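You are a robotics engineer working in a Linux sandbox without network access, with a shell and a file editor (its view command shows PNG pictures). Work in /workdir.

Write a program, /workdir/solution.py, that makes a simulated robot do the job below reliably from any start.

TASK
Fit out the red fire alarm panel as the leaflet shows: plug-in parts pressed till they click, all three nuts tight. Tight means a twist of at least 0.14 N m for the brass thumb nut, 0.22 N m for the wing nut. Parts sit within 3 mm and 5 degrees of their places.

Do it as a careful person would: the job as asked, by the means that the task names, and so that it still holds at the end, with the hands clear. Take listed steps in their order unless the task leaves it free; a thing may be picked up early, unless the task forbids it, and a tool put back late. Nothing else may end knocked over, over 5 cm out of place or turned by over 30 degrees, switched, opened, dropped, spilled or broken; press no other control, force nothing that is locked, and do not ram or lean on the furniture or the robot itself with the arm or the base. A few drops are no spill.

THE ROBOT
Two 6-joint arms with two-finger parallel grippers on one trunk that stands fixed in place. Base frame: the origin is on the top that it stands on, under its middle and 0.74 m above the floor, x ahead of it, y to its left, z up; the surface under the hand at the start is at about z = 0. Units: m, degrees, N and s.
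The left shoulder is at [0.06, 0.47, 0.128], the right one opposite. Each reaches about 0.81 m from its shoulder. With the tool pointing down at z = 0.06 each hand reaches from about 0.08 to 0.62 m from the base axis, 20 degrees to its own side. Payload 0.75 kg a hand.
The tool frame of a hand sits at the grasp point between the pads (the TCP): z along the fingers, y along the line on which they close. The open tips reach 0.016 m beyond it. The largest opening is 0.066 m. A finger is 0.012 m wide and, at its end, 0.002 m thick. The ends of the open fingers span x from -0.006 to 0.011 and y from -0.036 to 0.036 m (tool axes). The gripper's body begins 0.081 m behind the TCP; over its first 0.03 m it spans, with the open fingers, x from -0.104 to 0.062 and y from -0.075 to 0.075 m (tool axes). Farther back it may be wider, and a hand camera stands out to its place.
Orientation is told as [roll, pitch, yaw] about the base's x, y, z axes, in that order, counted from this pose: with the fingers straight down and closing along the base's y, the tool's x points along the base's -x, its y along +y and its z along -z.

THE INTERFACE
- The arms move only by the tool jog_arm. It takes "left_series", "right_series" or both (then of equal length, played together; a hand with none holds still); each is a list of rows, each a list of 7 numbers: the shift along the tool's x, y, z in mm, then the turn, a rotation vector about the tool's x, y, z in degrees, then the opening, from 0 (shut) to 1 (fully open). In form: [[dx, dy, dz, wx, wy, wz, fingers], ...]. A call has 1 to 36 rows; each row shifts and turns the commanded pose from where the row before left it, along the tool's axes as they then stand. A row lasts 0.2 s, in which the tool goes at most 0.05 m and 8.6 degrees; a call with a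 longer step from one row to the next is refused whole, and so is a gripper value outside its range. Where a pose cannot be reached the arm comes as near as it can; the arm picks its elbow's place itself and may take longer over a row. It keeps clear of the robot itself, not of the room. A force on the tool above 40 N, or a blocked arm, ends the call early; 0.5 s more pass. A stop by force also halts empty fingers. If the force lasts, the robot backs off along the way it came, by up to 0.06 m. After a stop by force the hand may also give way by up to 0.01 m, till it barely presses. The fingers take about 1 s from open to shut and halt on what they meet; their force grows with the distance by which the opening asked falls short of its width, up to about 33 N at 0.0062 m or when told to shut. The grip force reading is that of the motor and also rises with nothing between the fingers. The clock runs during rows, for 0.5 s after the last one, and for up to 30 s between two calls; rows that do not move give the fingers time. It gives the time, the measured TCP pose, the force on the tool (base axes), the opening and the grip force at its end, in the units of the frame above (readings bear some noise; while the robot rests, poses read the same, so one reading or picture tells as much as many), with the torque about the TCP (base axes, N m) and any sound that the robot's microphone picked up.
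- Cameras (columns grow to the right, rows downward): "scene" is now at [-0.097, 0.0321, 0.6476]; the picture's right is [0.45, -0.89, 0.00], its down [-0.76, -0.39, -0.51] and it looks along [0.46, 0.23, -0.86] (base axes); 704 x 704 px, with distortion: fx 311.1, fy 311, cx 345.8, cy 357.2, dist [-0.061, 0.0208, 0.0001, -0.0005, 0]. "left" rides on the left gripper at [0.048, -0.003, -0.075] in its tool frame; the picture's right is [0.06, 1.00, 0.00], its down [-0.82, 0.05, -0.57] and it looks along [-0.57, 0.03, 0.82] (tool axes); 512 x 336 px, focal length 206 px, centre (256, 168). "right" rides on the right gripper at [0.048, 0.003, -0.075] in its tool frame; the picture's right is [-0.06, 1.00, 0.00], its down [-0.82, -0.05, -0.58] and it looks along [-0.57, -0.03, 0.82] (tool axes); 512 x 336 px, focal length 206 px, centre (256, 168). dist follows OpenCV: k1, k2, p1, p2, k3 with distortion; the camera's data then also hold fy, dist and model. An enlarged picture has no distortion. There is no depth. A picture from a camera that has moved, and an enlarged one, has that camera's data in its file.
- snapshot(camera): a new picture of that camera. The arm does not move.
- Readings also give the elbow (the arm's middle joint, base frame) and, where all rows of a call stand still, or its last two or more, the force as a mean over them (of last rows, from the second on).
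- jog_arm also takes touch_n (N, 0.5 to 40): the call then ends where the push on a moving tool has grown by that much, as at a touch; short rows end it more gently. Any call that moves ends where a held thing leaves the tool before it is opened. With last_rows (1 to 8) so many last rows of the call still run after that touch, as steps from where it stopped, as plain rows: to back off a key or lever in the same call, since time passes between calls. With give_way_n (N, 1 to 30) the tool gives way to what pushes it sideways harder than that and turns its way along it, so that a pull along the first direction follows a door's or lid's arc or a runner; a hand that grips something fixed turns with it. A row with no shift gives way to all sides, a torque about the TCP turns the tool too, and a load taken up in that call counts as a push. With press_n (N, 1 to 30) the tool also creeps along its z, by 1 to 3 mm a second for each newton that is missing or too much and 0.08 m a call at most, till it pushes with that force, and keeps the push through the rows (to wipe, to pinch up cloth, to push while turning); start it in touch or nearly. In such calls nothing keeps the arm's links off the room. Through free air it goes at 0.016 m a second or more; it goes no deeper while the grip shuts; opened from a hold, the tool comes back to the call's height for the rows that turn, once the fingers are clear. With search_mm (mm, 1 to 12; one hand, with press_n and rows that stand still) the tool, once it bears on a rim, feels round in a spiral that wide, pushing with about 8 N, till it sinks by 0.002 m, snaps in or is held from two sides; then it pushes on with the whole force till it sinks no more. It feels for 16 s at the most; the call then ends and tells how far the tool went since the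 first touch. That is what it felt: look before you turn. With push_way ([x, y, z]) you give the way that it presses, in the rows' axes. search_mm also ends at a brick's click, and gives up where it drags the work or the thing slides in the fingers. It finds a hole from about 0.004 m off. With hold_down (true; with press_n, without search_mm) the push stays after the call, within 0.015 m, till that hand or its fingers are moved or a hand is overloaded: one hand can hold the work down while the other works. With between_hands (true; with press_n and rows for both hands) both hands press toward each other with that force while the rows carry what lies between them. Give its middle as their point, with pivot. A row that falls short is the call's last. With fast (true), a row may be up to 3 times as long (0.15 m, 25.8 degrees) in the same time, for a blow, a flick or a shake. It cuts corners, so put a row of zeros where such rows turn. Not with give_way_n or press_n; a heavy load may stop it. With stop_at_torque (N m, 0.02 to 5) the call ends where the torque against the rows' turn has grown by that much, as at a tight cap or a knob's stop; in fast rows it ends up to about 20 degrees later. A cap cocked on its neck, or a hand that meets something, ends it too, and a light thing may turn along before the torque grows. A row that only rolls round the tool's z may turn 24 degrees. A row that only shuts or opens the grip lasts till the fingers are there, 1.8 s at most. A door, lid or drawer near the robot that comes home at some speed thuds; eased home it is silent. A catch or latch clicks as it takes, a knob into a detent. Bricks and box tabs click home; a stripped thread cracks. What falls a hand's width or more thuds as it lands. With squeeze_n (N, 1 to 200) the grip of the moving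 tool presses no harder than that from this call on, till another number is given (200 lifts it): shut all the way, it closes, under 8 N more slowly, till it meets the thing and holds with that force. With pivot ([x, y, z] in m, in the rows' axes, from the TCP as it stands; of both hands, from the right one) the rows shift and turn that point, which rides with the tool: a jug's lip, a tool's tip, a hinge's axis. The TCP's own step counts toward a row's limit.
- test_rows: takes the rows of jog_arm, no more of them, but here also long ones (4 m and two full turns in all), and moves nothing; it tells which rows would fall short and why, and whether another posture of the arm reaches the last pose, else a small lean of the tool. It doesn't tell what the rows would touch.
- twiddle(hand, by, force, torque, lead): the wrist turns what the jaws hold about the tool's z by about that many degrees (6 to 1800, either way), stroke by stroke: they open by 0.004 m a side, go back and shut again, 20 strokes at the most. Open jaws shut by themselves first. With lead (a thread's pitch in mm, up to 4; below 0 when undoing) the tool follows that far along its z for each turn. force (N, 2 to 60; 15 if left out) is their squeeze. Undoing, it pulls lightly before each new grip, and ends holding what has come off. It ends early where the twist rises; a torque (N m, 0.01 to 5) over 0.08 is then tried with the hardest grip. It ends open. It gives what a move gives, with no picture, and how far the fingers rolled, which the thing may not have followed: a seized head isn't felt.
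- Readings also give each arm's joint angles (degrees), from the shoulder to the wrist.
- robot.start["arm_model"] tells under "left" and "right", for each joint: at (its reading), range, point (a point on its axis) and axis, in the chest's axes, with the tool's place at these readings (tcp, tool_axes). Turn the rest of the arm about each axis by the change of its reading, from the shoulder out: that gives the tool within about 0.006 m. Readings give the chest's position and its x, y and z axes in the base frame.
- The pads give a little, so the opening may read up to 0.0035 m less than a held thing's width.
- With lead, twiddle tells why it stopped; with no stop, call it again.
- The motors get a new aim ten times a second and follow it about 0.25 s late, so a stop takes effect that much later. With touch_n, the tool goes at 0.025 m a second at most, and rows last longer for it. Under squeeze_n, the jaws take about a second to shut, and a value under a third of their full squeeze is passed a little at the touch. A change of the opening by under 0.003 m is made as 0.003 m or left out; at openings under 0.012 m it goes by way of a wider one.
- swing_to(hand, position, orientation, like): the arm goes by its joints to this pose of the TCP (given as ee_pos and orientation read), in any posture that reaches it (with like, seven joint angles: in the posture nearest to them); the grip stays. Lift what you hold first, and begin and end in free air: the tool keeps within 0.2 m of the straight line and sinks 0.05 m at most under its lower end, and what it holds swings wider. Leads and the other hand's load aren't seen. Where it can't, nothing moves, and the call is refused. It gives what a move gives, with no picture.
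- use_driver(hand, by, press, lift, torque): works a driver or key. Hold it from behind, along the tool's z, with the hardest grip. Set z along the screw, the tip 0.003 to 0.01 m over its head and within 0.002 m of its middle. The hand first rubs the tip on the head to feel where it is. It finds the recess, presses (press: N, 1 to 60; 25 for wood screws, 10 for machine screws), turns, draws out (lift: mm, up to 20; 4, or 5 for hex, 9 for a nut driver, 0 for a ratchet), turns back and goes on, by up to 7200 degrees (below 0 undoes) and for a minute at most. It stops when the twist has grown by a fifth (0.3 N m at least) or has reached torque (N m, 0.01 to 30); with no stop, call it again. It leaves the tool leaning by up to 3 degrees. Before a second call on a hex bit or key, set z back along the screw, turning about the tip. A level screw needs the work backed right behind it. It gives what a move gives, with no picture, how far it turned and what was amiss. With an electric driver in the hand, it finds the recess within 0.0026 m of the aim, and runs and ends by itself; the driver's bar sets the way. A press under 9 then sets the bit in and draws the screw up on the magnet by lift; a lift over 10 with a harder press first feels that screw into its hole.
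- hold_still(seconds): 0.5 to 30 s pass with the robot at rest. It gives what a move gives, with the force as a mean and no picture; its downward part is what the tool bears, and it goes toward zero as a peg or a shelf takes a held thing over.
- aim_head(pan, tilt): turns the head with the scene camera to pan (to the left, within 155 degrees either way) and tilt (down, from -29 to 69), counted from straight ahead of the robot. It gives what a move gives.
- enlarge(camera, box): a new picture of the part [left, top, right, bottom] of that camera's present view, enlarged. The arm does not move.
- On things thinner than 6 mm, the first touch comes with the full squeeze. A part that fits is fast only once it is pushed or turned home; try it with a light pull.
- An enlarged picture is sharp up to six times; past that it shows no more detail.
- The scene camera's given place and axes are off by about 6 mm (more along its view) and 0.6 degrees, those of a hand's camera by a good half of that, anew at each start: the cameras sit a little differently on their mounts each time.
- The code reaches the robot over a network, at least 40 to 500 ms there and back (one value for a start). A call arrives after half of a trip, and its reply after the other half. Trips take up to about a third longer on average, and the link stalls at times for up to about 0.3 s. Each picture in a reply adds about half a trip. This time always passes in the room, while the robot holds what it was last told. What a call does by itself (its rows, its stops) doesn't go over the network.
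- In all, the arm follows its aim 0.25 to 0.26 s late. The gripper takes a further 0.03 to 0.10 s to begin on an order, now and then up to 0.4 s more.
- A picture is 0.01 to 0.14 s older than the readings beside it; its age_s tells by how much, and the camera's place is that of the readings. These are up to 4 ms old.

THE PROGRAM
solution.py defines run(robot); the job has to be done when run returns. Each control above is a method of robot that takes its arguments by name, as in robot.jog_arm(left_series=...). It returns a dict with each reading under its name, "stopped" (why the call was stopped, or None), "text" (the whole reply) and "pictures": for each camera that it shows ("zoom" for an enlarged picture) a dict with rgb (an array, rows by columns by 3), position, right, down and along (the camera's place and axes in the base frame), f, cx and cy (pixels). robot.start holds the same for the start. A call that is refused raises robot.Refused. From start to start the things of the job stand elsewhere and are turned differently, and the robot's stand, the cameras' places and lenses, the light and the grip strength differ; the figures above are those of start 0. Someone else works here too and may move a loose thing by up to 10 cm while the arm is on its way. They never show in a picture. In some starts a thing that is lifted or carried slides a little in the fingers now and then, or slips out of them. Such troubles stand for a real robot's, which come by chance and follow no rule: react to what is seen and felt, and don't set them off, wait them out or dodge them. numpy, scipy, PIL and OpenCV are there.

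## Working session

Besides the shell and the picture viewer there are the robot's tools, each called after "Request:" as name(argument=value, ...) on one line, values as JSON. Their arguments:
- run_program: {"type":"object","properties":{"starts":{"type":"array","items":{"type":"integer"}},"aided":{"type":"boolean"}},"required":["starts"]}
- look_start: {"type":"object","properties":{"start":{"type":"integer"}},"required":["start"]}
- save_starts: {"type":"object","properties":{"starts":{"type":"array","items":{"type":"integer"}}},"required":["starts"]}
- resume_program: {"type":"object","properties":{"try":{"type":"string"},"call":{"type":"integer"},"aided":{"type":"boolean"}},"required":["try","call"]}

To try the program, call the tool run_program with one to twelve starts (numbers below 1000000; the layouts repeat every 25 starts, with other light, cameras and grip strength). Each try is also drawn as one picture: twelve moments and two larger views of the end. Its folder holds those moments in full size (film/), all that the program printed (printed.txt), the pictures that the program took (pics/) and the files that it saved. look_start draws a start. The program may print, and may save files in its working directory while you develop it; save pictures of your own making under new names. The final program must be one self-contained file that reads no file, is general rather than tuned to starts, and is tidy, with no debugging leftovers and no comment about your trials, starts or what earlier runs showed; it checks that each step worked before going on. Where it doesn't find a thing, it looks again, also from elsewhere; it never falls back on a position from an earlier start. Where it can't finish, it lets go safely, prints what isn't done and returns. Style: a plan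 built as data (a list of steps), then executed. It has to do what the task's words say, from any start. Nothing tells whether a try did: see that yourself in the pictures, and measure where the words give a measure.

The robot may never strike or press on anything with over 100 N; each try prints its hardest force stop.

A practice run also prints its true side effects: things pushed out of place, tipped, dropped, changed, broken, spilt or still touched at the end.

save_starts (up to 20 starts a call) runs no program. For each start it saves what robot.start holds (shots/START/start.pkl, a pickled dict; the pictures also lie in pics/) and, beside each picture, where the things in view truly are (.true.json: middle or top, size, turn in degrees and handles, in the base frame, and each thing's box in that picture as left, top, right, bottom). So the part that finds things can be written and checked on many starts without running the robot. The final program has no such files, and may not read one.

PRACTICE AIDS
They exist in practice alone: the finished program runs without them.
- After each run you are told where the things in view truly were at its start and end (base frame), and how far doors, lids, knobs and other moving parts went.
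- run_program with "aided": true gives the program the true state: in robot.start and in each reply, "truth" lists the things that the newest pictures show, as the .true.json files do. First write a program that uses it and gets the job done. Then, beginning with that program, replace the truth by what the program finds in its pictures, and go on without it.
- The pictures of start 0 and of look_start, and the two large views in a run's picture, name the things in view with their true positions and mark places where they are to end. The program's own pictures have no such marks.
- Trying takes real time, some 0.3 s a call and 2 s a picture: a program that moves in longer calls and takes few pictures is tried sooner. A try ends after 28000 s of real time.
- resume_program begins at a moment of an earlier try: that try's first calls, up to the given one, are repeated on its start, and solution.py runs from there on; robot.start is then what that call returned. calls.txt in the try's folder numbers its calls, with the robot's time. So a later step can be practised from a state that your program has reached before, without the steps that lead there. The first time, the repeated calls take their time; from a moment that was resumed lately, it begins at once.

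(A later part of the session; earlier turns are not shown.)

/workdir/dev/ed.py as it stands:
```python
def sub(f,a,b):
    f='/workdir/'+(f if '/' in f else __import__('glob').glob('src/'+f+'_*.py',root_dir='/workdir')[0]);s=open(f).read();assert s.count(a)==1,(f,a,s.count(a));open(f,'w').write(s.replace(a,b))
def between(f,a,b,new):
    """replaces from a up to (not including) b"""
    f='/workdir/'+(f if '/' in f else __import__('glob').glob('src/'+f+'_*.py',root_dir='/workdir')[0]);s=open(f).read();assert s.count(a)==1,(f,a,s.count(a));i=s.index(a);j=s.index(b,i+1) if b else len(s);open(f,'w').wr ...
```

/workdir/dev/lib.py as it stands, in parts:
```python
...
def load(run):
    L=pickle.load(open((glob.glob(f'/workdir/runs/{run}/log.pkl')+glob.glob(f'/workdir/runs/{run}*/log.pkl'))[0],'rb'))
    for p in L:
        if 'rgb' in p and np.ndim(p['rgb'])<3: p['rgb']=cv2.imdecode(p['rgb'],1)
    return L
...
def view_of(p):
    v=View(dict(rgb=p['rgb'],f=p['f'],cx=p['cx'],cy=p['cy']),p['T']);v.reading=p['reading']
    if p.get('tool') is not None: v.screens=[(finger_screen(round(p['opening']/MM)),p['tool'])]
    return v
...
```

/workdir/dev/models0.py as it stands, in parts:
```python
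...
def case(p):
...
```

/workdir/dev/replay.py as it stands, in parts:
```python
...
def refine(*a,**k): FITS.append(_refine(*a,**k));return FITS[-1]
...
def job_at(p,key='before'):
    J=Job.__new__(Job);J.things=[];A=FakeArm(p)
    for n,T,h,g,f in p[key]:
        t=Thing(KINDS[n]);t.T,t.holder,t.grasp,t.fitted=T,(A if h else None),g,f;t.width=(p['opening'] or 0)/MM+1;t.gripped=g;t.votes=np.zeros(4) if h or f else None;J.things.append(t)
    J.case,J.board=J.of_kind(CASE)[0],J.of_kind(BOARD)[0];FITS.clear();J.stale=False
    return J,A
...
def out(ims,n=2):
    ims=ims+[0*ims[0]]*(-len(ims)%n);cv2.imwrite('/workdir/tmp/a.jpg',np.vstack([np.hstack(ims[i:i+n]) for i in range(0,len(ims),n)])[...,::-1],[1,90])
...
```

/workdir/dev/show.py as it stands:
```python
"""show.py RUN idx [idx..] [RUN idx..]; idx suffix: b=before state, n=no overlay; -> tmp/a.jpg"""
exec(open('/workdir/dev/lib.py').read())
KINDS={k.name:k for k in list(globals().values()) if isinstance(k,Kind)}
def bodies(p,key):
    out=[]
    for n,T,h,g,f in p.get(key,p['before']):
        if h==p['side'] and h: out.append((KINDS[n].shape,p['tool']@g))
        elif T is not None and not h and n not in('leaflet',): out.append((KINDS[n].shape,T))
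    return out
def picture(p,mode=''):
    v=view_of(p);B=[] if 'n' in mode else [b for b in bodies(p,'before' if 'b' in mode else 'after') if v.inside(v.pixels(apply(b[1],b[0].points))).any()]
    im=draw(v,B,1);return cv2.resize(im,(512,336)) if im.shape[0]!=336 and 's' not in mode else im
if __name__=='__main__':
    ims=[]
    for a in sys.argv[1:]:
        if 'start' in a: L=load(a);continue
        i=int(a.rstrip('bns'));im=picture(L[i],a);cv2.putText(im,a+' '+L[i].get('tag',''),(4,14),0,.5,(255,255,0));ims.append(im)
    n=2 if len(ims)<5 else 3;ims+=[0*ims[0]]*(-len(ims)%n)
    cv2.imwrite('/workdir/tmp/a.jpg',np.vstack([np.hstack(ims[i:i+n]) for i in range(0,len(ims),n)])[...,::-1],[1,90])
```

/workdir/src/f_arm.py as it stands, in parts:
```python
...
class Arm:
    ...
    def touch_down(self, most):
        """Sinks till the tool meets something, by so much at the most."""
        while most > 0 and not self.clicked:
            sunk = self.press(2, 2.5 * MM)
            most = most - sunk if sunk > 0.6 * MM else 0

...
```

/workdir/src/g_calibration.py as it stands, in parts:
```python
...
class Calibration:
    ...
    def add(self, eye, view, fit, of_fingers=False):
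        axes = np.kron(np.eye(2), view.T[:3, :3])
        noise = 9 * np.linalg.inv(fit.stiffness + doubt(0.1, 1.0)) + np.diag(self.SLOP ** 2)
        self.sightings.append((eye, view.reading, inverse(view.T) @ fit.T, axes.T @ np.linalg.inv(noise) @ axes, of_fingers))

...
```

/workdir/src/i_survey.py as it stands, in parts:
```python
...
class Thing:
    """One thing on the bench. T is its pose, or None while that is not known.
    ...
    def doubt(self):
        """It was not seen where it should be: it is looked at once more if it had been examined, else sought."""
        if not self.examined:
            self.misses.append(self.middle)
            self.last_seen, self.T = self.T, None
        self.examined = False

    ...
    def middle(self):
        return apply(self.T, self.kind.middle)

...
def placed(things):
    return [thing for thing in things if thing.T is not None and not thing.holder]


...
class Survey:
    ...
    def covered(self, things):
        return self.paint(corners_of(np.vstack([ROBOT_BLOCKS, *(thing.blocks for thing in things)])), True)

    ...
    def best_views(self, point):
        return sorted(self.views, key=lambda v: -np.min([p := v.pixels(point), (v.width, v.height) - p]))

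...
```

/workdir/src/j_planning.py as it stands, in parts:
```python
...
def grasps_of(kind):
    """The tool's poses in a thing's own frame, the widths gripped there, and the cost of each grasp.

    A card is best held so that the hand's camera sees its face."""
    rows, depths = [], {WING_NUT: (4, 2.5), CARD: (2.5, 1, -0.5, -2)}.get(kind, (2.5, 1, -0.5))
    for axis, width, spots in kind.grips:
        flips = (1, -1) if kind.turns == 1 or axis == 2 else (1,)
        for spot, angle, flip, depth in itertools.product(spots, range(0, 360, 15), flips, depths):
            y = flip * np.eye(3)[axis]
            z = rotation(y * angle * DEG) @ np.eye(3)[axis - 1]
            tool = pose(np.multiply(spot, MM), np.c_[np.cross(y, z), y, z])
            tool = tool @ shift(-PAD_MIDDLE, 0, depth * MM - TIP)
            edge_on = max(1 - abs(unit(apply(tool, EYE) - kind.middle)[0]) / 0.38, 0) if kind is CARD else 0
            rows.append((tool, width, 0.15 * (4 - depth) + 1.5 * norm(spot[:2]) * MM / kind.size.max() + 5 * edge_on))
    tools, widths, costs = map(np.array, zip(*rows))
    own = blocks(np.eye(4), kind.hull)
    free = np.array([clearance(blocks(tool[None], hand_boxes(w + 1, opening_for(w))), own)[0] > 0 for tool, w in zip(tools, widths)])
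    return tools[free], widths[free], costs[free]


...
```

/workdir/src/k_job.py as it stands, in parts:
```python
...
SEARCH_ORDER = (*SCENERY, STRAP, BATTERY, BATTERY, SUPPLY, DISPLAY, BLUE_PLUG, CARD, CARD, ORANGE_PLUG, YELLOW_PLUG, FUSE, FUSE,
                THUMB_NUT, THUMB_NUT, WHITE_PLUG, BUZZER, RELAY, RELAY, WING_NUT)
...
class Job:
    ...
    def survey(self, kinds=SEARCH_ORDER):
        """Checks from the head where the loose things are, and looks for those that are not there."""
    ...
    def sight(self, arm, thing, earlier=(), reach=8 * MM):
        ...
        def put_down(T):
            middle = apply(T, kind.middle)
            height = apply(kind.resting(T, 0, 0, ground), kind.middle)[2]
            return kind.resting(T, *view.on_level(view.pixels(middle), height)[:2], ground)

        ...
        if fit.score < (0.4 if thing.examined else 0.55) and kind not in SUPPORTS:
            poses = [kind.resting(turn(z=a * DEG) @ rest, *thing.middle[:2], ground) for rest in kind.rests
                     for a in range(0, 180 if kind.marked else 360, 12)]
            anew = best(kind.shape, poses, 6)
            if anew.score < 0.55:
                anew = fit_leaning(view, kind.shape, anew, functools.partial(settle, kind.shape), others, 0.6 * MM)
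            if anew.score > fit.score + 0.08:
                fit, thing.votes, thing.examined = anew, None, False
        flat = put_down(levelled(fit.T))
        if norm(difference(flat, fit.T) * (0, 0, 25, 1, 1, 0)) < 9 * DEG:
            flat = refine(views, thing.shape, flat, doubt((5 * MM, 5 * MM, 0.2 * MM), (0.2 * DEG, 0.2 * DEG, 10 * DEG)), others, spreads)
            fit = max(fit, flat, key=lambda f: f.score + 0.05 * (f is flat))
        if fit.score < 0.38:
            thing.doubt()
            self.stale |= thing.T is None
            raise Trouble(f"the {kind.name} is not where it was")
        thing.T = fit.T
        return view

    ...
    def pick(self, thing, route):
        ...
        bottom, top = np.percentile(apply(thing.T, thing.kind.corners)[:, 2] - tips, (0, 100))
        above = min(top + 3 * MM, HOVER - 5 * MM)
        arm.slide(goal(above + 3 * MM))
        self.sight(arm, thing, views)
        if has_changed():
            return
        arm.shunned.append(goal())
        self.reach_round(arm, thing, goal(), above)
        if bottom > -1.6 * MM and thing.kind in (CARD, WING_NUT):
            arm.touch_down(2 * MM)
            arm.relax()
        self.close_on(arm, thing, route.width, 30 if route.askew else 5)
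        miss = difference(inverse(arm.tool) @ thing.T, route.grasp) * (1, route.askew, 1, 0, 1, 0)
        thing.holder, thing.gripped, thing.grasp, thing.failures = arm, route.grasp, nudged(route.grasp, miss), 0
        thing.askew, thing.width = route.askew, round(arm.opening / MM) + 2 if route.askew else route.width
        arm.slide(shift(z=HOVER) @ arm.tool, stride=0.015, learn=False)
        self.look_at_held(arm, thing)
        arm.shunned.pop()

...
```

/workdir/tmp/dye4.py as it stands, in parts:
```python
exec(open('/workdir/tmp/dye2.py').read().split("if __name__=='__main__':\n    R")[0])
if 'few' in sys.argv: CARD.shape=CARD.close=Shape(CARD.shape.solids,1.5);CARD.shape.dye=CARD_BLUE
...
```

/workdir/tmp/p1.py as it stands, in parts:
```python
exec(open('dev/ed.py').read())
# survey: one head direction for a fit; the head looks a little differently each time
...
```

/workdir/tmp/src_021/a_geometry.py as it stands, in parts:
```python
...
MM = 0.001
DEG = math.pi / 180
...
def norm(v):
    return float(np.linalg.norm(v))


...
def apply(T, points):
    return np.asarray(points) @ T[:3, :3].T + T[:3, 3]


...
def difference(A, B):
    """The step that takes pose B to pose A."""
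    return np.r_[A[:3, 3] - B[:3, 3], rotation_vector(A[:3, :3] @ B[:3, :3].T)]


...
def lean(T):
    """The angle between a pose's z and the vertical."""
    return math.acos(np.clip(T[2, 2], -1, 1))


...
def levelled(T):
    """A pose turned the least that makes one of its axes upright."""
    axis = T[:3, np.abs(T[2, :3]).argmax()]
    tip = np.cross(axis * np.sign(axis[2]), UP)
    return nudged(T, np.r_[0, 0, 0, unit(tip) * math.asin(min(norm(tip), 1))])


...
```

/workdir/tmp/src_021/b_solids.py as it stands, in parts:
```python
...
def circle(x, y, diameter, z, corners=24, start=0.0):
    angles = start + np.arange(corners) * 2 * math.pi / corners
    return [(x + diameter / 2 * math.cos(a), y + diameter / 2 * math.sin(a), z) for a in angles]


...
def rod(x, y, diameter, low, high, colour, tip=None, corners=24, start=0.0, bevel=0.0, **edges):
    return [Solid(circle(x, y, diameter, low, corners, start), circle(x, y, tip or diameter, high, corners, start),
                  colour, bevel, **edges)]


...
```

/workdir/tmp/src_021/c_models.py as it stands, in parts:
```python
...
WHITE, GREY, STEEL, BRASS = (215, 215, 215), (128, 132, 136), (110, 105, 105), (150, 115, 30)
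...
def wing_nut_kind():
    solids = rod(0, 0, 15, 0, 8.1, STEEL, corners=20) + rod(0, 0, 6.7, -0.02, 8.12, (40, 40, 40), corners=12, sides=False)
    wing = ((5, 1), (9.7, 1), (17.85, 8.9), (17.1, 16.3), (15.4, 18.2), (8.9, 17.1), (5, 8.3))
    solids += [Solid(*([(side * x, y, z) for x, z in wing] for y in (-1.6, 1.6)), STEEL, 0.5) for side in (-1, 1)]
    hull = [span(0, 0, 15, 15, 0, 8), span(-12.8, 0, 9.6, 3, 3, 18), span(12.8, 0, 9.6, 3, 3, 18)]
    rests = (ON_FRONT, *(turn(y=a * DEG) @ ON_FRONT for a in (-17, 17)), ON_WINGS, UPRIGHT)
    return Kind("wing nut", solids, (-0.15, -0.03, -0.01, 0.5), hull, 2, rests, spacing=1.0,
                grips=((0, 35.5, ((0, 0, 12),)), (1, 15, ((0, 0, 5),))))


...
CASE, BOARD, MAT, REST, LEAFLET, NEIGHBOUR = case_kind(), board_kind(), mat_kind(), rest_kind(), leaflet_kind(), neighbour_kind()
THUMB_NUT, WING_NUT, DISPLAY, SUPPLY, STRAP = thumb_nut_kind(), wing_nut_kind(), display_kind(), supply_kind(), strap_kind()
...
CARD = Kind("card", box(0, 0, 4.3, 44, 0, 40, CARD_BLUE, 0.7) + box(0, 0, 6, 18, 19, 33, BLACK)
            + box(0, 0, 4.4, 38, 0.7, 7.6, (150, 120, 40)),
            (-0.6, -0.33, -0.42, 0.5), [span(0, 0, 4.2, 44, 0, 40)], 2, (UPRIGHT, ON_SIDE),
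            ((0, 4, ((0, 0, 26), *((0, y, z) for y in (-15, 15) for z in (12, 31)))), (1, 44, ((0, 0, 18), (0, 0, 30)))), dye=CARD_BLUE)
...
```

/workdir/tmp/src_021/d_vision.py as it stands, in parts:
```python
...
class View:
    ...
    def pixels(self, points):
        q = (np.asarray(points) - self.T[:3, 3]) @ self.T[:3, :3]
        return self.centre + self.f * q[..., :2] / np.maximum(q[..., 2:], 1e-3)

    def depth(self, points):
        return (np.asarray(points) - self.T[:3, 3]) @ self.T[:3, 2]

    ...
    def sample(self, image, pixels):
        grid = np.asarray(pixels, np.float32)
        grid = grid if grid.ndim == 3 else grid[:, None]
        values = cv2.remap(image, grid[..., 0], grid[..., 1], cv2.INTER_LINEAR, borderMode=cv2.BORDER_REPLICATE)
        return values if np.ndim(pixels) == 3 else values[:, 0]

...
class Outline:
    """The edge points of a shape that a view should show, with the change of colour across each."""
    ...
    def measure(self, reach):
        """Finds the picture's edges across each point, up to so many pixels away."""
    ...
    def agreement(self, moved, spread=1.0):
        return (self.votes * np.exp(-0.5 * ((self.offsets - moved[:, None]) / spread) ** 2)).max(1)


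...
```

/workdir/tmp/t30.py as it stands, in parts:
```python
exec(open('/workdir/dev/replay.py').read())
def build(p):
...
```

View /workdir/tmp/a.jpg

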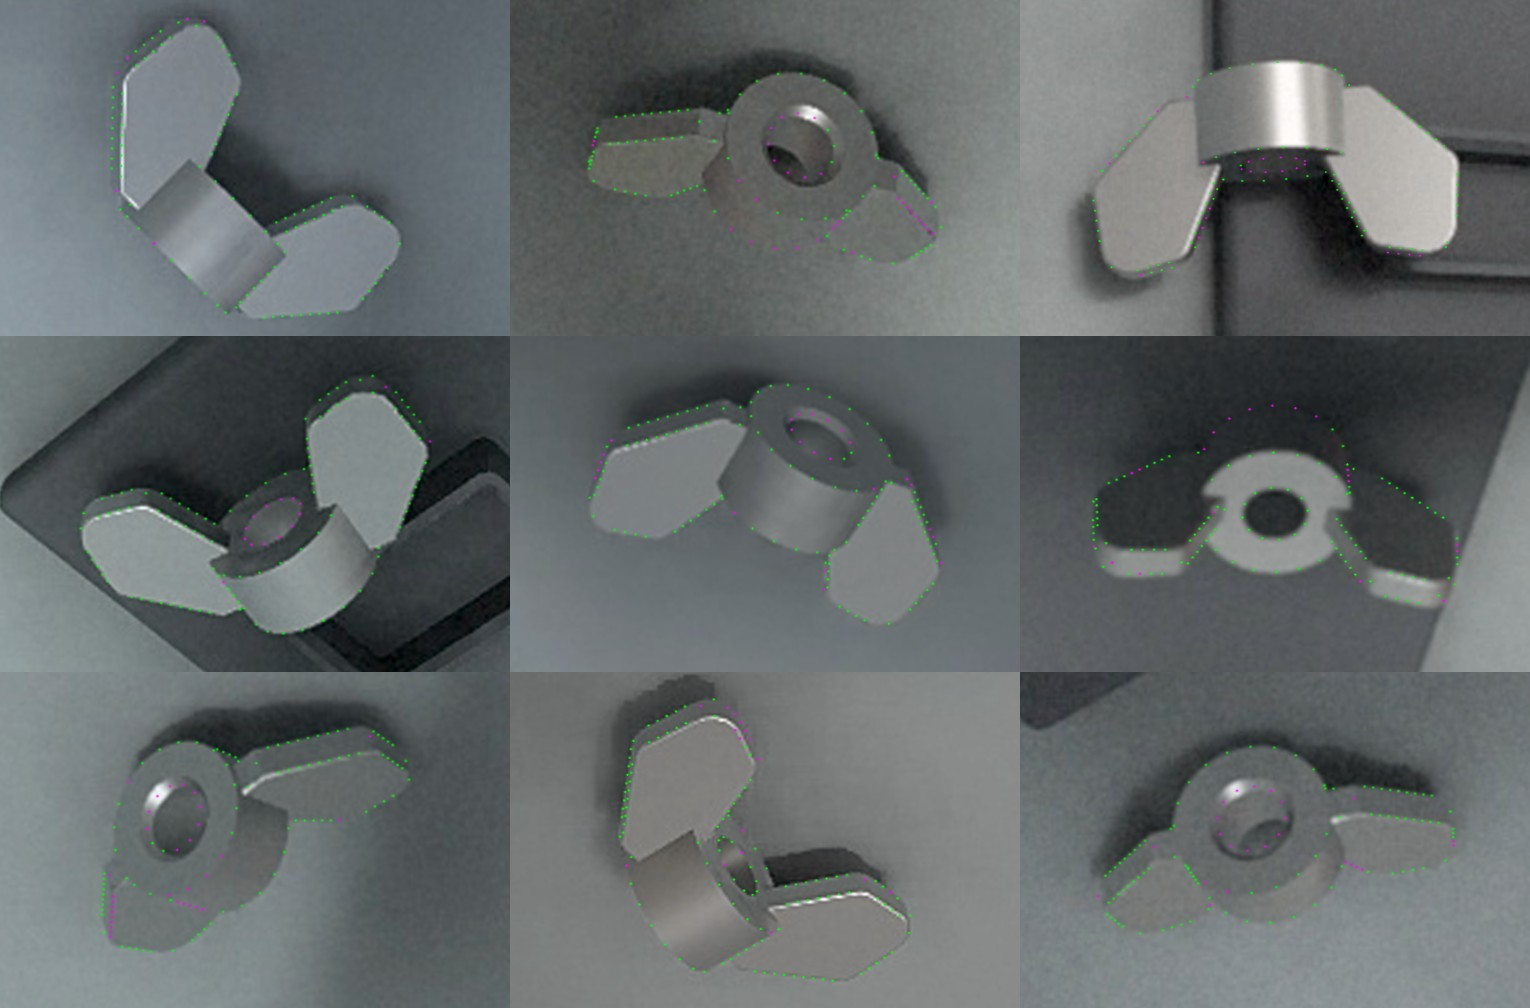

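```bash
cd /workdir && cat > tmp/p2.py <<'E'
exec(open('dev/ed.py').read())
sub('c','rod(0, 0, 15, 0, 8.1, STEEL, corners=20) + rod(0, 0, 6.7, -0.02, 8.12,','rod(0, 0, 15.2, 0, 8.2, STEEL, corners=20) + rod(0, 0, 6.7, -0.02, 8.22,')
sub('c','((5, 1), (9.7, 1), (17.85, 8.9), (17.1, 16.3), (15.4, 18.2), (8.9, 17.1), (5, 8.3))','((5, 1), (9.8, 1), (18.1, 9), (17.3, 16.5), (15.6, 18.4), (9, 17.3), (5, 8.4))')
sub('j','WING_NUT: (4, 2.5)','WING_NUT: (7, 4)')
between('k','        flat = put_down(levelled(fit.T))','        if fit.score < 0.38:','''        flat, lowest = put_down(levelled(fit.T)), apply(fit.T, kind.corners)[:, 2].min() - ground
        level = norm(difference(flat, fit.T) * (0, 0, 25, 1, 1, 0)) < 9 * DEG
        if level or 0 < lowest < 5 * MM:
            stiffness = doubt((5 * MM, 5 * MM, 0.2 * MM), (0.2 * DEG, 0.2 * DEG, 10 * DEG))
            flat = refine(views, thing.shape, flat if level else put_down(fit.T), stiffness, others, spreads)
            fit = max(fit, flat, key=lambda f: f.score + (0.1 if kind is WING_NUT else 0.05) * (f is flat))
''')
sub('k','''        if bottom > -1.6 * MM and thing.kind in (CARD, WING_NUT):
            arm.touch_down(2 * MM)
''','''        if (thing.kind is CARD and bottom > -1.6 * MM) or (thing.kind is WING_NUT and lean(thing.T) > 0.5):
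            arm.touch_down(2 * MM - min(bottom, 0))
''')
E
python3 tmp/p2.py
sed -n '/^STEP 10/,/^STEP 11/p' runs/021_start16/trace.txt | grep -v "swing\| n=\|recover" | cut -c1-170 | sed -e 's/\[\(0\.[0-9]*, \)\{4,\}/[../' | head -30;  sed -n '/^STEP 17/,/^STEP 18/p' runs/021_start18/trace.txt | grep -v "swing\| n=\|recover" | cut -c1-170 | sed -e 's/\[\(0\.[0-9]*, \)\{4,\}/[../' | head -40
```

```text
STEP 10 relay 0.01424s
 route relay l station  cost 12.5 w=24 cpu 138
 * examine
  sight #199 [..0.39] [ -2.7   7.8   3.  123.8  82.8 -54.3] at [113.8 658.6   9.3] low -5
   marks None [  0.   0. -10. -10.] FLIP
 route relay l station  cost 13.1 w=24 cpu 141
 * pick
TROUBLE the relay is not where it was #200 [0.3, 0.3, 0.22, 0.26]
 route relay l station  cost 13.1 w=24 cpu 144
 * examine
TROUBLE the relay is not where it was #202 [0.32, 0.25, 0.25, 0.26]
 * survey
 survey #212 missing ['relay']
 * seek
 route relay l station  cost 16.6 w=24 cpu 157
 * examine
TROUBLE the relay is not where it was #217 [0.19, 0.37, 0.33, 0.33]
 * survey
 survey #227 missing []
 route relay l station  cost 7.3 w=20 cpu 163
 * examine
TROUBLE the relay is not where it was #229 [0.21, 0.18, 0.16, 0.17]
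 * survey
 survey #239 missing ['relay']
 * seek
 route relay l seat  cost 9.2 w=20 cpu 171
 * examine
  sight #244 [..0.24] [-19.2   9.1   3.2  93.1 -19.2 124.9] at [161.  506.6  12.4] l
   marks None [  0.   0. -10. -10.] FLIP
 route relay l station  cost 17.9 w=20 cpu 174
STEP 17 battery 0.02117s
 route battery r seat  cost 1.3 w=25 cpu 252
 * examine
  sight #311 [..0.43] [-10.8   0.8  22.4  -0.8  -0.    0.7] at [ 224.8 -240.5   48.3] low 
 route battery r seat  cost 1.4 w=25 cpu 253
 * pick
TROUBLE the battery is not where it was #312 [0.21, 0.32, 0.33, 0.26]
 route battery r seat  cost 1.1 w=25 cpu 253
 * examine
  sight #314 [..0.45] [ 17.8 -18.7 -25.   39.4  19.9  10.2] at [ 242.6 -259.2   23.4] low 
 route battery r seat  cost 1.7 w=25 cpu 254
 * pick
  sight #315 [0.18, 0.49, 0.48] [ 2.4 -8.8 30.  -0.1 -0.  -1.6] at [ 245.  -268.    53.4] low 5.0
 route battery r seat  cost 1.8 w=25 cpu 254
 * pick
  sight #316 [0.42, 0.44, 0.41] [ 0.7 -0.  -2.1  0.6  0.1 -0.1] at [ 245.7 -268.    51.3] low 2.6
  sight #317 [0.42, 0.43, 0.42] [-0.1  0.1 -0.3 -0.1  0.   0.1] at [ 245.6 -267.8   51. ] low 2.3
   grip 0 -> 0.0 26.0 moved [ 0.1 -0.  -1.8 -0.  -0.  -0. ] 
   grip 32 -> 32.0 0.1 moved [-0.2 -0.1 -0.2  0.   0.1 -0.1] 
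TROUBLE the fingers missed the battery #317 [0.42, 0.43, 0.42]
 route battery r seat  cost 2.4 w=25 cpu 255
 * examine
  sight #319 [..0.53] [-11.5  18.  -16.7 -39.6 -12.   -6.1] at [ 234.2 -249.8   34.3] low
 route battery r seat  cost 1.4 w=25 cpu 255
 * pick
  sight #320 [0.41, 0.41, 0.32] [-0.9  1.8 15.3 -0.   0.1  0.8] at [ 233.3 -248.1   49.6] low 4.4
 route battery r seat  cost 1.2 w=25 cpu 256
 * pick
TROUBLE the battery is not where it was #321 [0.32, 0.34, 0.24, 0.21]
 route battery r seat  cost 1.2 w=25 cpu 256
 * examine
  sight #323 [..0.26] [  7.3 -15.3   5.2 -73.3   7.8 -13.9] at [ 240.6 -263.4   54
 route battery r seat  cost 4.6 w=25 cpu 258
 * pick
  sight #324 [0.56, 0.52, 0.52, 0.44] [ 4.2 -1.1 -5.7 -0.5  0.2  0.2] at [ 244.8 -264.5   49.1] low -0.1
 route battery r seat  cost 4.6 w=25 cpu 259
 * pick
  sight #325 [0.57, 0.53, 0.57] [ 2.   0.1 -3.6 -0.3  0.1 -0. ] at [ 246.8 -264.4   45.5] low -3.8
  sight #326 [..0.32] [-2.   0.4 -5.6 91.3  6.5  1.8] at [ 244.8 -264.    39.8] low
 route battery r seat  cost 1.3 w=25 cpu 260
```

```bash
cd /workdir && python3 dev/show.py 021_start18 310n 311 312n 314 316 319 021_start16 198n 199 244
```

```text
(no output)
```

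View /workdir/tmp/a.jpg

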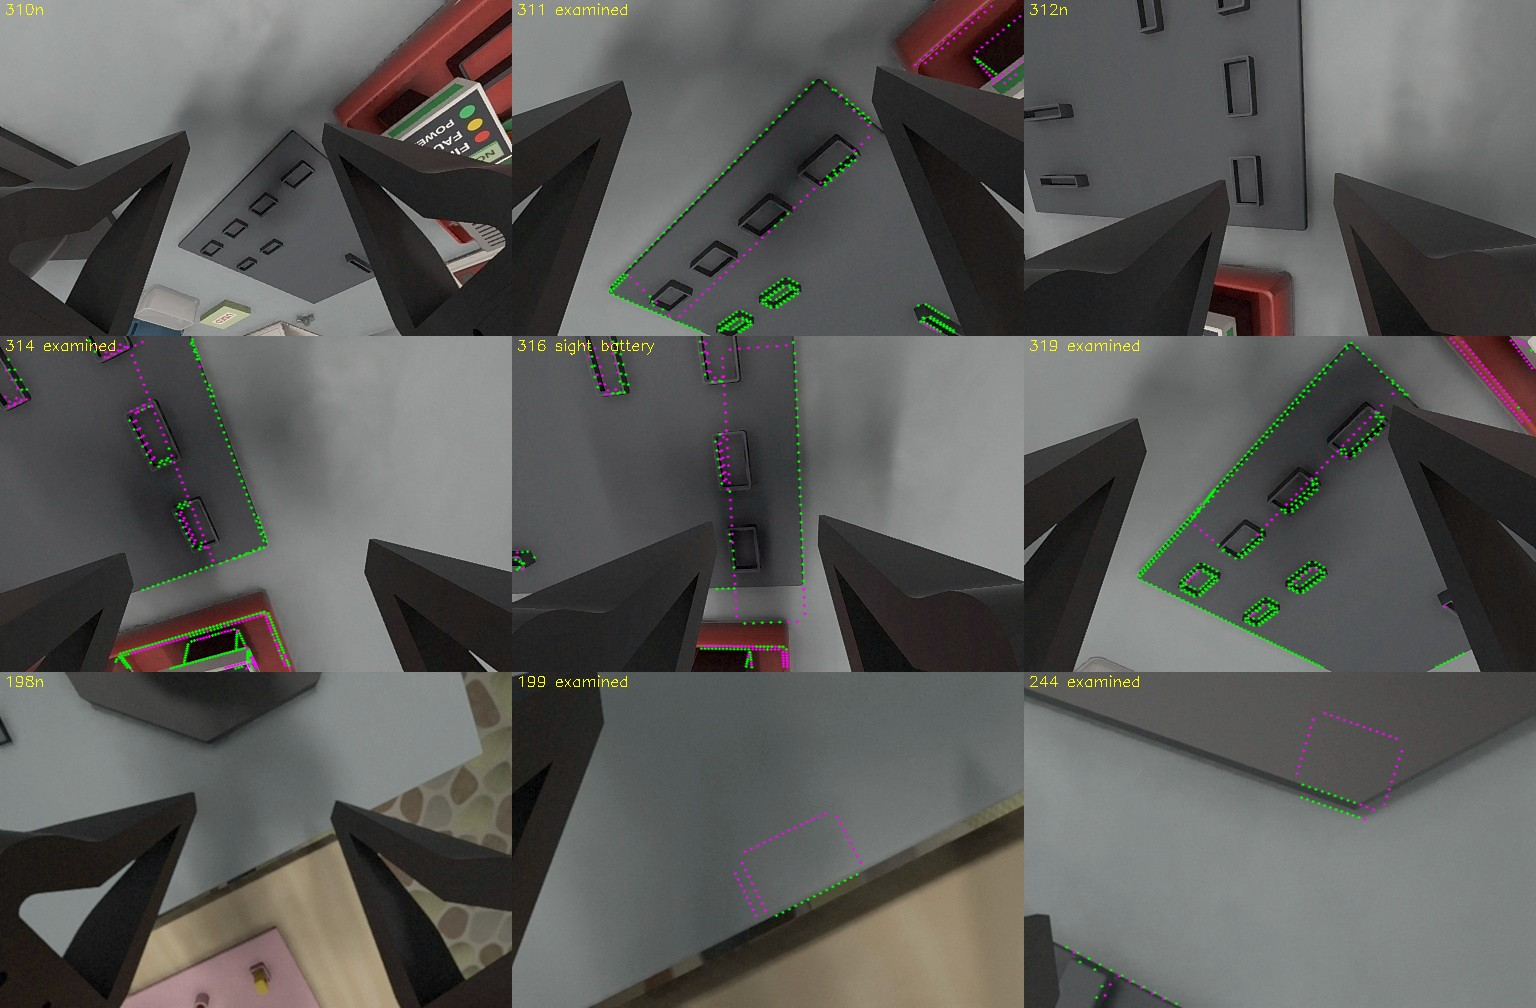

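```bash
cd /workdir && cat > tmp/t31.py <<'E'
import pickle,sys,numpy as np
run,name=sys.argv[1:3]
L=pickle.load(open(f'/workdir/runs/{run}/log.pkl','rb'));last=None
for i,p in enumerate(L):
    if p.get('tag')=='survey':
        print(i,[None if T is None else ((T[:3,3]*1000).round().tolist(),round(T[2,2],1),f) for n,T,h,g,f in p['after'] if n==name])
E
python3 tmp/t31.py 021_start16 relay; python3 tmp/t31.py 021_start18 battery; grep -n "TROUBLE\|survey #" runs/021_start18/trace.txt | cut -c1-100 | head -14;  grep -n "TROUBLE\|survey #" runs/021_start16/trace.txt | cut -c1-250 | head -8
```

```text
9 [None, None]
39 [([128.0, 31.0, 7.0], np.float64(0.0), False), ([470.0, 162.0, 8.0], np.float64(-0.0), False)]
112 [([129.0, 31.0, 7.0], np.float64(0.0), False), ([117.0, 640.0, 12.0], np.float64(-0.5), False)]
212 [([390.0, 60.0, 18.0], np.float64(1.0), True), None]
227 [([390.0, 60.0, 18.0], np.float64(1.0), True), ([117.0, 630.0, 8.0], np.float64(0.1), np.False_)]
239 [([390.0, 60.0, 18.0], np.float64(1.0), True), None]
9 [None, None]
39 [([588.0, 407.0, -1.0], np.float64(1.0), False), ([248.0, -250.0, -2.0], np.float64(0.9), False)]
54 [([589.0, 408.0, -2.0], np.float64(1.0), False), ([248.0, -250.0, -1.0], np.float64(0.9), False)]
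148 [([590.0, 408.0, -2.0], np.float64(1.0), False), ([248.0, -250.0, -1.0], np.float64(0.9), False)]
357 [([283.0, 69.0, 6.0], np.float64(1.0), True), ([250.0, -283.0, -4.0], np.float64(0.9), False)]
9: survey #9 missing ['circuit board', 'mat', 'board rest', 'strap', 'battery', 'battery']
55: survey #39 missing []
66:TROUBLE the circuit board is not where it was #42 [0.2, 0.2, 0.19]
74:TROUBLE the circuit board is not where it was #44 [0.28, 0.33, 0.3]
81: survey #54 missing ['yellow plug']
620:TROUBLE the yellow plug is not where it was #136 [0.04, 0.04, 0.04, 0.04]
628:TROUBLE the yellow plug is not where it was #138 [0.06, 0.07, 0.06, 0.03]
635: survey #148 missing []
1489:TROUBLE the left arm was stopped: stopped in row 6 (left hand): the held thing left the tool; t
1645:TROUBLE the battery is not where it was #312 [0.21, 0.32, 0.33, 0.26]
1675:TROUBLE the fingers missed the battery #317 [0.42, 0.43, 0.42]
1695:TROUBLE the battery is not where it was #321 [0.32, 0.34, 0.24, 0.21]
1736:TROUBLE the battery is not where it was #331 [0.22, 0.25, 0.26, 0.38]
1771:TROUBLE the battery is not where it was #339 [0.25, 0.23, 0.23, 0.13]
9: survey #9 missing ['circuit board', 'mat', 'board rest', 'strap', 'battery', 'battery']
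55: survey #39 missing []
499:TROUBLE the blue plug is not where it was #100 [0.04, 0.05, 0.05, 0.05]
507:TROUBLE the blue plug is not where it was #102 [0.07, 0.07, 0.07, 0.05]
514: survey #112 missing []
683:TROUBLE the left arm was stopped: stopped in row 3 (left hand): the force on the tool passed its limit at 40 N (the readings are from after the stop); the commanded pose is now the measured one #138 [0.71]
1106:TROUBLE the relay is not where it was #200 [0.3, 0.3, 0.22, 0.26]
1114:TROUBLE the relay is not where it was #202 [0.32, 0.25, 0.25, 0.26]
```

```bash
cd /workdir && cat > tmp/t32.py <<'E'
"""map of a logged survey: RUN idx [x y]"""
exec(open('/workdir/dev/replay.py').read())
def smap(run,i,key='after'):
    L=load(run);V=[view_of(p) for p in L[i-9:i+1]];J,_=job_at(L[i],key);S=Survey(V,J.things)
    im=np.zeros((*S.CELLS,3),np.float32)
    for k,v in enumerate(V): m=S.source==k;im[m]=v.sample(v.rgb.astype(np.float32),v.pixels(S.points))[m]
    im=(255*(im/255)**.7).astype('u1')[::-1,::-1].copy()
    m=S.covered(placed(J.things))[::-1,::-1].astype('u1');im[m!=cv2.erode(m,np.ones((3,3)))]=(255,0,255)
    for t in placed(J.things):
        c=(np.array(S.CELLS)-1-(t.middle[:2]-S.CORNER)/S.CELL).astype(int);cv2.putText(im,t.kind.name[:5],(int(c[1])+6,int(c[0])+14),0,.4,(255,255,0))
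    return im,S,J,V
if __name__=='__main__':
    a=sys.argv[1:];out([smap(r,int(i))[0] for r,i in zip(a[::2],a[1::2])],1)
E
cp tmp/t32.py dev/smap.py; python3 dev/smap.py 021_start16 39 021_start16 112 021_start18 39
```

```text
(no output)
```

View /workdir/tmp/a.jpg

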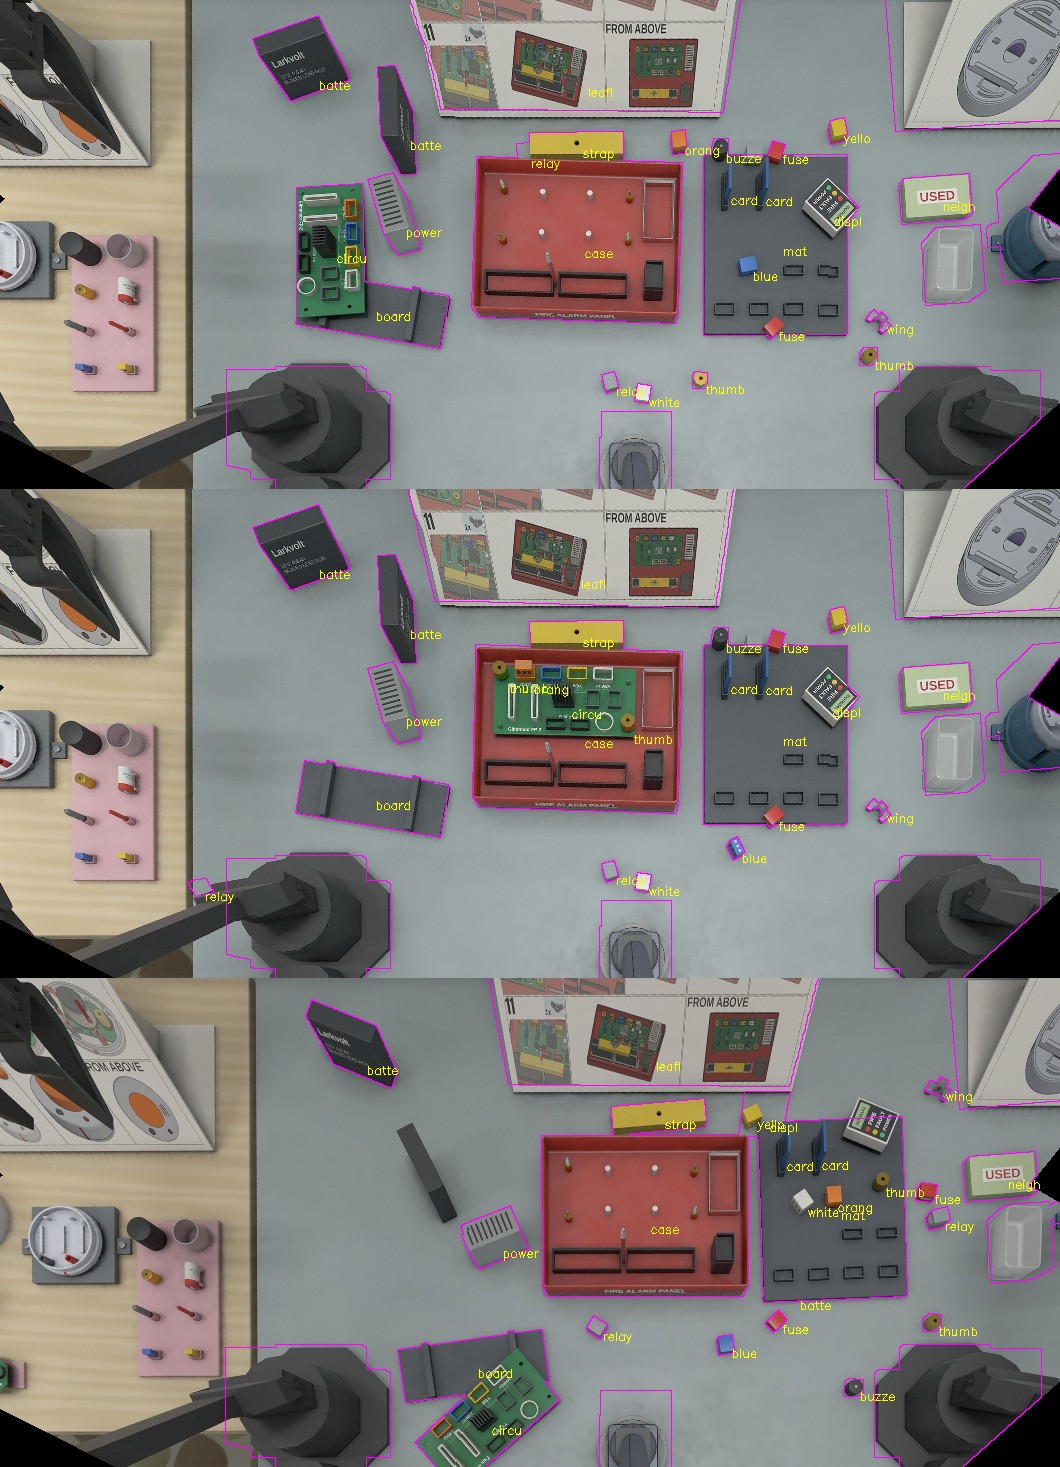

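```bash
cd /workdir; sed -n 262,279p src/d_vision.py; cat > tmp/t33.py <<'E'
import pickle,sys,numpy as np,os
for _f in ['a_geometry','b_solids']: exec(open(f'/workdir/src/{_f}.py').read())
exec(open('/workdir/src/c_models.py').read())
KINDS={k.name:k for k in list(globals().values()) if isinstance(k,Kind)}
DATA={}
for k in range(24):
    run=f'{"019" if k<12 else "021"}_start{k}'
    L=pickle.load(open(f'/workdir/runs/{run}/log.pkl','rb'));S=[i for i,p in enumerate(L) if p.get('tag')=='survey']
    if len(S)<2 or k==12: continue
    i0=S[1];st=L[i0]['after'];truth={}
    for p in L[i0+1:]:
        for j,(n,T,h,g,f) in enumerate(p['before']):
            if h and j not in truth: truth[j]=(n,T)
    s=''
    for j,(n,T,h,g,f) in enumerate(st):
        if not KINDS[n].grips: continue
        m=KINDS[n].middle
        if j not in truth: s+=f' ({n} ?)' if k>=12 and k not in(15,) else '';continue
        d=min(norm((apply(T2,m)-apply(truth[j][1],m))[:2]) for n2,T2,*_ in st if n2==n and T2 is not None)
        if d>.012: s+=f' | {n} {d*1000:.0f} true {(apply(truth[j][1],m)*1000).round()}'
    print(k,len(truth),s)
    DATA[k]=(run,i0,L[i0-9:i0+1],truth)
pickle.dump(DATA,open('/workdir/tmp/surveys.pkl','wb'))
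E
python3 tmp/t33.py
```

```text
            outline.measure(int(2.5 * spread + 2))
        rates = [o.rates(T[:3, 3]) for o in outlines]
        step, away = np.zeros(6), difference(T, guess)
        for _ in range(5):
            seen, pull = np.zeros((6, 6)), -stiffness @ away
            for outline, J in zip(outlines, rates):
                offset, faith = outline.match(J @ step, spread)
                faith = faith / (0.5 + spread) ** 2
                seen, pull = seen + (J.T * faith) @ J, pull + J.T @ (faith * offset)
            step = np.linalg.solve(seen + stiffness, pull)
        T = nudged(T, step)
        weights = np.concatenate([o.weight for o in outlines])
        agree = np.concatenate([o.agreement(J @ step) for o, J in zip(outlines, rates)])
        fit = Fit(T, float(agree @ weights / weights.sum()), len(weights), seen)
    if shapes[-1].dye:
        fit.score -= max(spill(views[-1], shapes[-1], T, others) - 0.04, 0)
    return fit

0 16 
1 16 
2 16 
3 16 
4 16 
5 16  | thumb nut 22 true [ 298. -168.    7.]
6 16 
7 14 
8 16 
9 16  | thumb nut 75 true [73. 22.  7.]
10 16 
11 16 
13 20 
14 20  | thumb nut 73 true [ 523. -260.    6.] | wing nut 38 true [270. -76.  18.]
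15 4 
16 19  (relay ?)
17 19  | circuit board 15 true [176. 243.  29.] (display ?) | thumb nut 493 true [  45. -120.    7.]
18 19  | circuit board 51 true [ 11. 255.  16.] (battery ?) | display 156 true [ 480. -351.   18.]
20 20  | relay 491 true [ 469. -286.   16.] | wing nut 695 true [ 521. -148.    9.]
21 20 
22 20 
23 20 
```

```bash
cd /workdir && cat > dev/t_find.py <<'E'
"""t_find.py k..: the first full survey again; candidates -> tmp/candK.pkl"""
exec(open('/workdir/dev/replay.py').read())
DATA=pickle.load(open('/workdir/tmp/surveys.pkl','rb'))
EXTRA={16:[('relay',(472,-179))],18:[('battery',(422,312))],17:[('display',(66,-322))]}
MOVED={(5,'thumb nut'),(9,'thumb nut'),(14,'thumb nut'),(14,'wing nut'),(17,'circuit board'),(18,'circuit board')}
def truth_of(k):
    run,i0,P,tr=DATA[k];st=P[-1]['after'];R=collections.defaultdict(list)
    for j,(n,T,*_) in enumerate(st):
        if j in tr and (k,n) not in MOVED: R[n].append(apply(tr[j][1],KINDS[n].middle)[:2])
        elif T is not None and not any(n==e[0] for e in EXTRA.get(k,[])): R[n].append(apply(T,KINDS[n].middle)[:2])
    for n,xy in EXTRA.get(k,[]): R[n].append(np.array(xy)*MM)
    return R
def views_of(k):
    P=DATA[k][2]
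    for p in P:
        if np.ndim(p['rgb'])<3: p['rgb']=cv2.imdecode(p['rgb'],1)
    return [view_of(p) for p in P]
def survey_of(k):
    J=Job.__new__(Job);J.things=[Thing(kd) for kd in SEARCH_ORDER];J.case=J.things[0];J.case.T=DATA[k][2][-1]['after'][0][1];J.case.fitted=J.case.examined=True
    J.arms=[];V=views_of(k);J.head=type('H',(),{'survey':lambda s:V})();return J,J.survey()
if __name__=='__main__':
  _loc=Survey.locate
  def loc(S,kind,*a):
    f=_loc(S,kind,*a)
    if f.T is not None: C.append((kind.name,f.T,f.score,min([norm(apply(f.T,kind.middle)[:2]-r) for r in R[kind.name]] or [9]),[(t.kind.name,t.T) for t in placed(S.things)],a[-1]))
    return f
  Survey.locate=loc
  for k in map(int,sys.argv[1:]):
    if k not in DATA: continue
    C=[];R=truth_of(k);t0=time.time();J,S=survey_of(k);s=''
    for t in J.things:
        d=9 if t.T is None else min([norm(t.middle[:2]-r) for r in R[t.kind.name]] or [0])
        if d>.012: s+=f' | {t.kind.name} '+('MISSING' if t.T is None else f'FALSE {(t.middle[:2]*1000).round()}')+' '+' '.join(f'{c[2]*100:.0f}{"*"*int(c[3]<.012)}' for c in C if c[0]==t.kind.name)
    print(k,f'{time.time()-t0:.0f}s',s,flush=True);pickle.dump(C,open(f'/workdir/tmp/cand{k}.pkl','wb'))
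E
(python3 dev/t_find.py 0 1 2 3 4 5 6 7 8 9 10 > tmp/o1.txt 2>&1 &  python3 dev/t_find.py 11 13 14 15 16 17 18 20 21 22 23 > tmp/o2.txt 2>&1; wait); cat tmp/o1.txt tmp/o2.txt
```

```text
0 14s 
1 14s 
2 12s 
3 9s 
4 11s 
5 9s  | leaflet FALSE [562. -13.] 50 42 52
6 9s 
7 15s  | leaflet FALSE [558. 275.] 71
8 14s  | wing nut FALSE [105.  97.] 45 25 26 4 29 45 42 26 4 53
9 22s  | display FALSE [191. 640.] 32 15 30 39 27 52 45 55
10 10s  | board rest MISSING 13 18 12 10 25 10 10 25 1 0 5 7 1 7
11 18s  | wing nut FALSE [535. 228.] 41 34 39 27 32 41 52
13 13s 
14 12s 
15 12s  | leaflet FALSE [525.  30.] 79
16 25s  | relay FALSE [117. 650.] 70* 41 33 22 23 1 40 40 41 1 0 0 0 0 38
17 16s  | circuit board FALSE [177. 243.] 50 | board rest FALSE [221. 293.] 81 | thumb nut FALSE [193. 282.] 73* 35* 1 34 41 1 35* 21 23 37 34 43 1 2 43
18 12s  | battery FALSE [399. 298.] 80* 36 25 84
20 18s  | wing nut FALSE [556. 252.] 26 34 32 26 35 26 34 32 1 35 0 1 1 35
21 9s 
22 9s 
23 8s 
```

```bash
cd /workdir && cat > tmp/t34.py <<'E'
exec(open('/workdir/dev/t_find.py').read().split("if __name__")[0])
def feats(v,kind,T,others):
    o=Outline(v,kind.shape,T,others)
    if len(o.points)<8: return None
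    o.measure(4);a=o.agreement(np.zeros(len(o.points)));w=o.weight
    P=o.pixels-o.pixels.mean(0);ev,U_=np.linalg.eigh(np.cov(P.T));Q=P@U_/np.sqrt(ev);sec=(np.arctan2(Q[:,1],Q[:,0])/math.pi*4).round().astype(int)%8
    n=np.bincount(sec,w,8);m=np.sort((np.bincount(sec,a*w,8)/(n+1e-9))[n>.03*n.sum()])
    own=np.ones(len(a),bool)
    for i,(sh,To) in enumerate(others):
        oo=Outline(v,sh,To,[],most=100000)
        if len(oo.points):
            near=np.linalg.norm(oo.pixels-o.pixels.mean(0),axis=1)<np.linalg.norm(P,axis=1).max()+20
            if near.any():
                d=o.pixels[:,None]-oo.pixels[near];ac=oo.across[near]
                own&=~((np.abs((d*ac).sum(2))<2.5)&(np.linalg.norm(d,axis=2)<8)&(np.abs(o.across@ac.T)>.95)).any(1)
    return a@w/w.sum(),m[:max(1,len(m)//2)].mean(),(a*w)[own].sum()/(w[own].sum()+1e-9),own.mean()
R=[]
for k in DATA:
    C=pickle.load(open(f'/workdir/tmp/cand{k}.pkl','rb'));V=views_of(k);S=Survey.__new__(Survey);S.views=V
    for n,T,sc,d,things,anyhow in C:
        kd=KINDS[n]
        if not kd.grips or kd is BOARD or sc<.3: continue
        m=apply(T,kd.middle);others=[(KINDS[a].shape,b) for a,b in things if norm(apply(b,KINDS[a].middle)-m)<.07+norm(KINDS[a].size)/2]
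        if any(a==n and norm(apply(b,kd.middle)-m)<.012 for a,b in things): continue
        v=S.best_views(m)[0];f=feats(v,kd,T,others)
        if f: R.append((k,n,d<.012 or (k,n)==(18,'battery') and sc>.8,sc,*f,T,V.index(v)))
pickle.dump(R,open('/workdir/tmp/feat.pkl','wb'))
for n in sorted({r[1] for r in R}):
    t=np.array([r[3:8] for r in R if r[1]==n and r[2]]);f=np.array([r[3:8] for r in R if r[1]==n and not r[2]])
    print(n,len(t),len(f));i=np.argsort(t[:,0])[:4];print('  T',' '.join(str((t[j]*100).round().astype(int)) for j in i),'min closure',t[:,2].min().round(2))
    if len(f): i=np.argsort(-f[:,0])[:6];print('  F',' '.join(str((f[j]*100).round().astype(int)) for j in i))
E
python3 tmp/t34.py
```

```text
battery 44 7
  T [ 66  79  73  79 100] [ 70  70  59  70 100] [ 72  72  63  72 100] [ 72  72  63  72 100] min closure 0.59
  F [49 46 17 16 53] [49 46 17 16 53] [38 38 26 14 65] [37 35 15 16 68] [36 20  8  9 75] [35 35 17 17 62]
blue plug 24 0
  T [ 47  47  22  47 100] [ 47  47  22  47 100] [ 62  61  51  61 100] [63 60 47 58 92] min closure 0.18
buzzer 22 3
  T [80 79 71 80 97] [ 82  84  81  84 100] [ 84  84  79  84 100] [85 84 80 84 97] min closure 0.71
  F [ 47  50  38  50 100] [ 37  32  17  32 100] [ 31  28  21  28 100]
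card 44 0
  T [56 57 44 65 39] [57 67 54 71 75] [59 60 47 63 63] [59 59 41 70 41] min closure 0.41
display 23 17
  T [ 45  43  31  43 100] [ 52  51  33  51 100] [ 60  64  48  64 100] [ 66  91  90  91 100] min closure 0.31
  F [55 52 32 36 39] [52 51 24  9 36] [50 48 17 48 92] [45 62 38 61 93] [40 38 18 38 99] [39 47 29 56 58]
fuse 44 0
  T [ 56  57  42  57 100] [63 61 42 62 96] [ 63  67  64  67 100] [ 69  70  57  70 100] min closure 0.42
orange plug 22 0
  T [ 61  61  46  61 100] [ 71  71  59  71 100] [ 73  72  63  72 100] [ 74  76  69  76 100] min closure 0.46
power supply 22 0
  T [ 71  71  63  71 100] [ 73  73  64  73 100] [ 74  74  65  74 100] [ 74  74  65  74 100] min closure 0.62
relay 43 34
  T [49 49 19 51 95] [ 52  52  33  52 100] [53 55 47 57 94] [ 57  58  34  58 100] min closure 0.19
  F [48 47 31 42 39] [ 46  47  25  47 100] [ 41  42  28  42 100] [41 42 27 35 49] [ 41  40  19  40 100] [40 39 17 35 64]
strap 22 0
  T [ 78  78  65  78 100] [ 81  81  68  81 100] [ 82  82  77  82 100] [ 84  84  78  84 100] min closure 0.65
thumb nut 45 6
  T [ 35  69  64  69 100] [ 35  69  64  69 100] [69 67 62 66 94] [69 70 64 70 97] min closure 0.6
  F [43 41 15 25 68] [43 52 46 44 51] [41 58 50 50 51] [37 40 26 41 69] [34 31 10 14 73] [34 31 10 14 73]
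white plug 22 0
  T [ 61  62  56  62 100] [ 64  79  74  79 100] [ 65  65  52  65 100] [ 72  72  66  72 100] min closure 0.51
wing nut 19 26
  T [ 54  51  45  51 100] [ 55  55  48  55 100] [ 56  55  49  55 100] [ 57  56  47  56 100] min closure 0.45
  F [ 53  54  35  54 100] [ 52  47  25  47 100] [48 47 35 49 77] [ 45  45  33  45 100] [ 45  45  33  45 100] [ 42  41  17  41 100]
yellow plug 22 0
  T [71 71 59 70 97] [ 73  74  68  74 100] [ 74  74  65  74 100] [ 74  75  67  75 100] min closure 0.59
```

```bash
cd /workdir && cat > tmp/t35.py <<'E'
exec(open('/workdir/dev/t_find.py').read().split("if __name__")[0])
R=pickle.load(open('/workdir/tmp/feat.pkl','rb'))
sel=[];seen=set()
for r in sorted(R,key=lambda r:-r[3] if not r[2] else r[3]):
    key=(r[0],r[1],tuple((r[8][:2,3]*30).round()))
    if ((not r[2] and r[3]>.42) or (r[2] and r[3]<.56)) and key not in seen: sel.append(r);seen.add(key)
ims=[]
for k,n,ok,sc,a,cl,ow,share,T,vi in sel[:28]:
    v=views_of(k)[vi];kd=KINDS[n];m=apply(T,kd.middle);s=v.f/v.depth(m)*max(norm(kd.size),.04)*1.5
    c=v.pixels(m);im=cv2.resize(cv2.getRectSubPix((255*(v.rgb/255.)**.7).astype('u1'),(int(s),int(s)),tuple(map(float,c))),(220,220),interpolation=cv2.INTER_CUBIC)
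    o=Outline(v,kd.shape,T,[],most=60)
    for p in (o.pixels-c)*220/int(s)+110: cv2.circle(im,tuple(p.astype(int).tolist()),1,(0,255,0) if ok else (255,0,255),-1)
    cv2.putText(im,f'{k} {n} {sc:.2f} {cl:.2f}',(2,12),0,.45,(255,255,0));ims.append(im)
ims+=[0*ims[0]]*(-len(ims)%7);out(ims,7)
E
python3 tmp/t35.py
```

```text
(no output)
```

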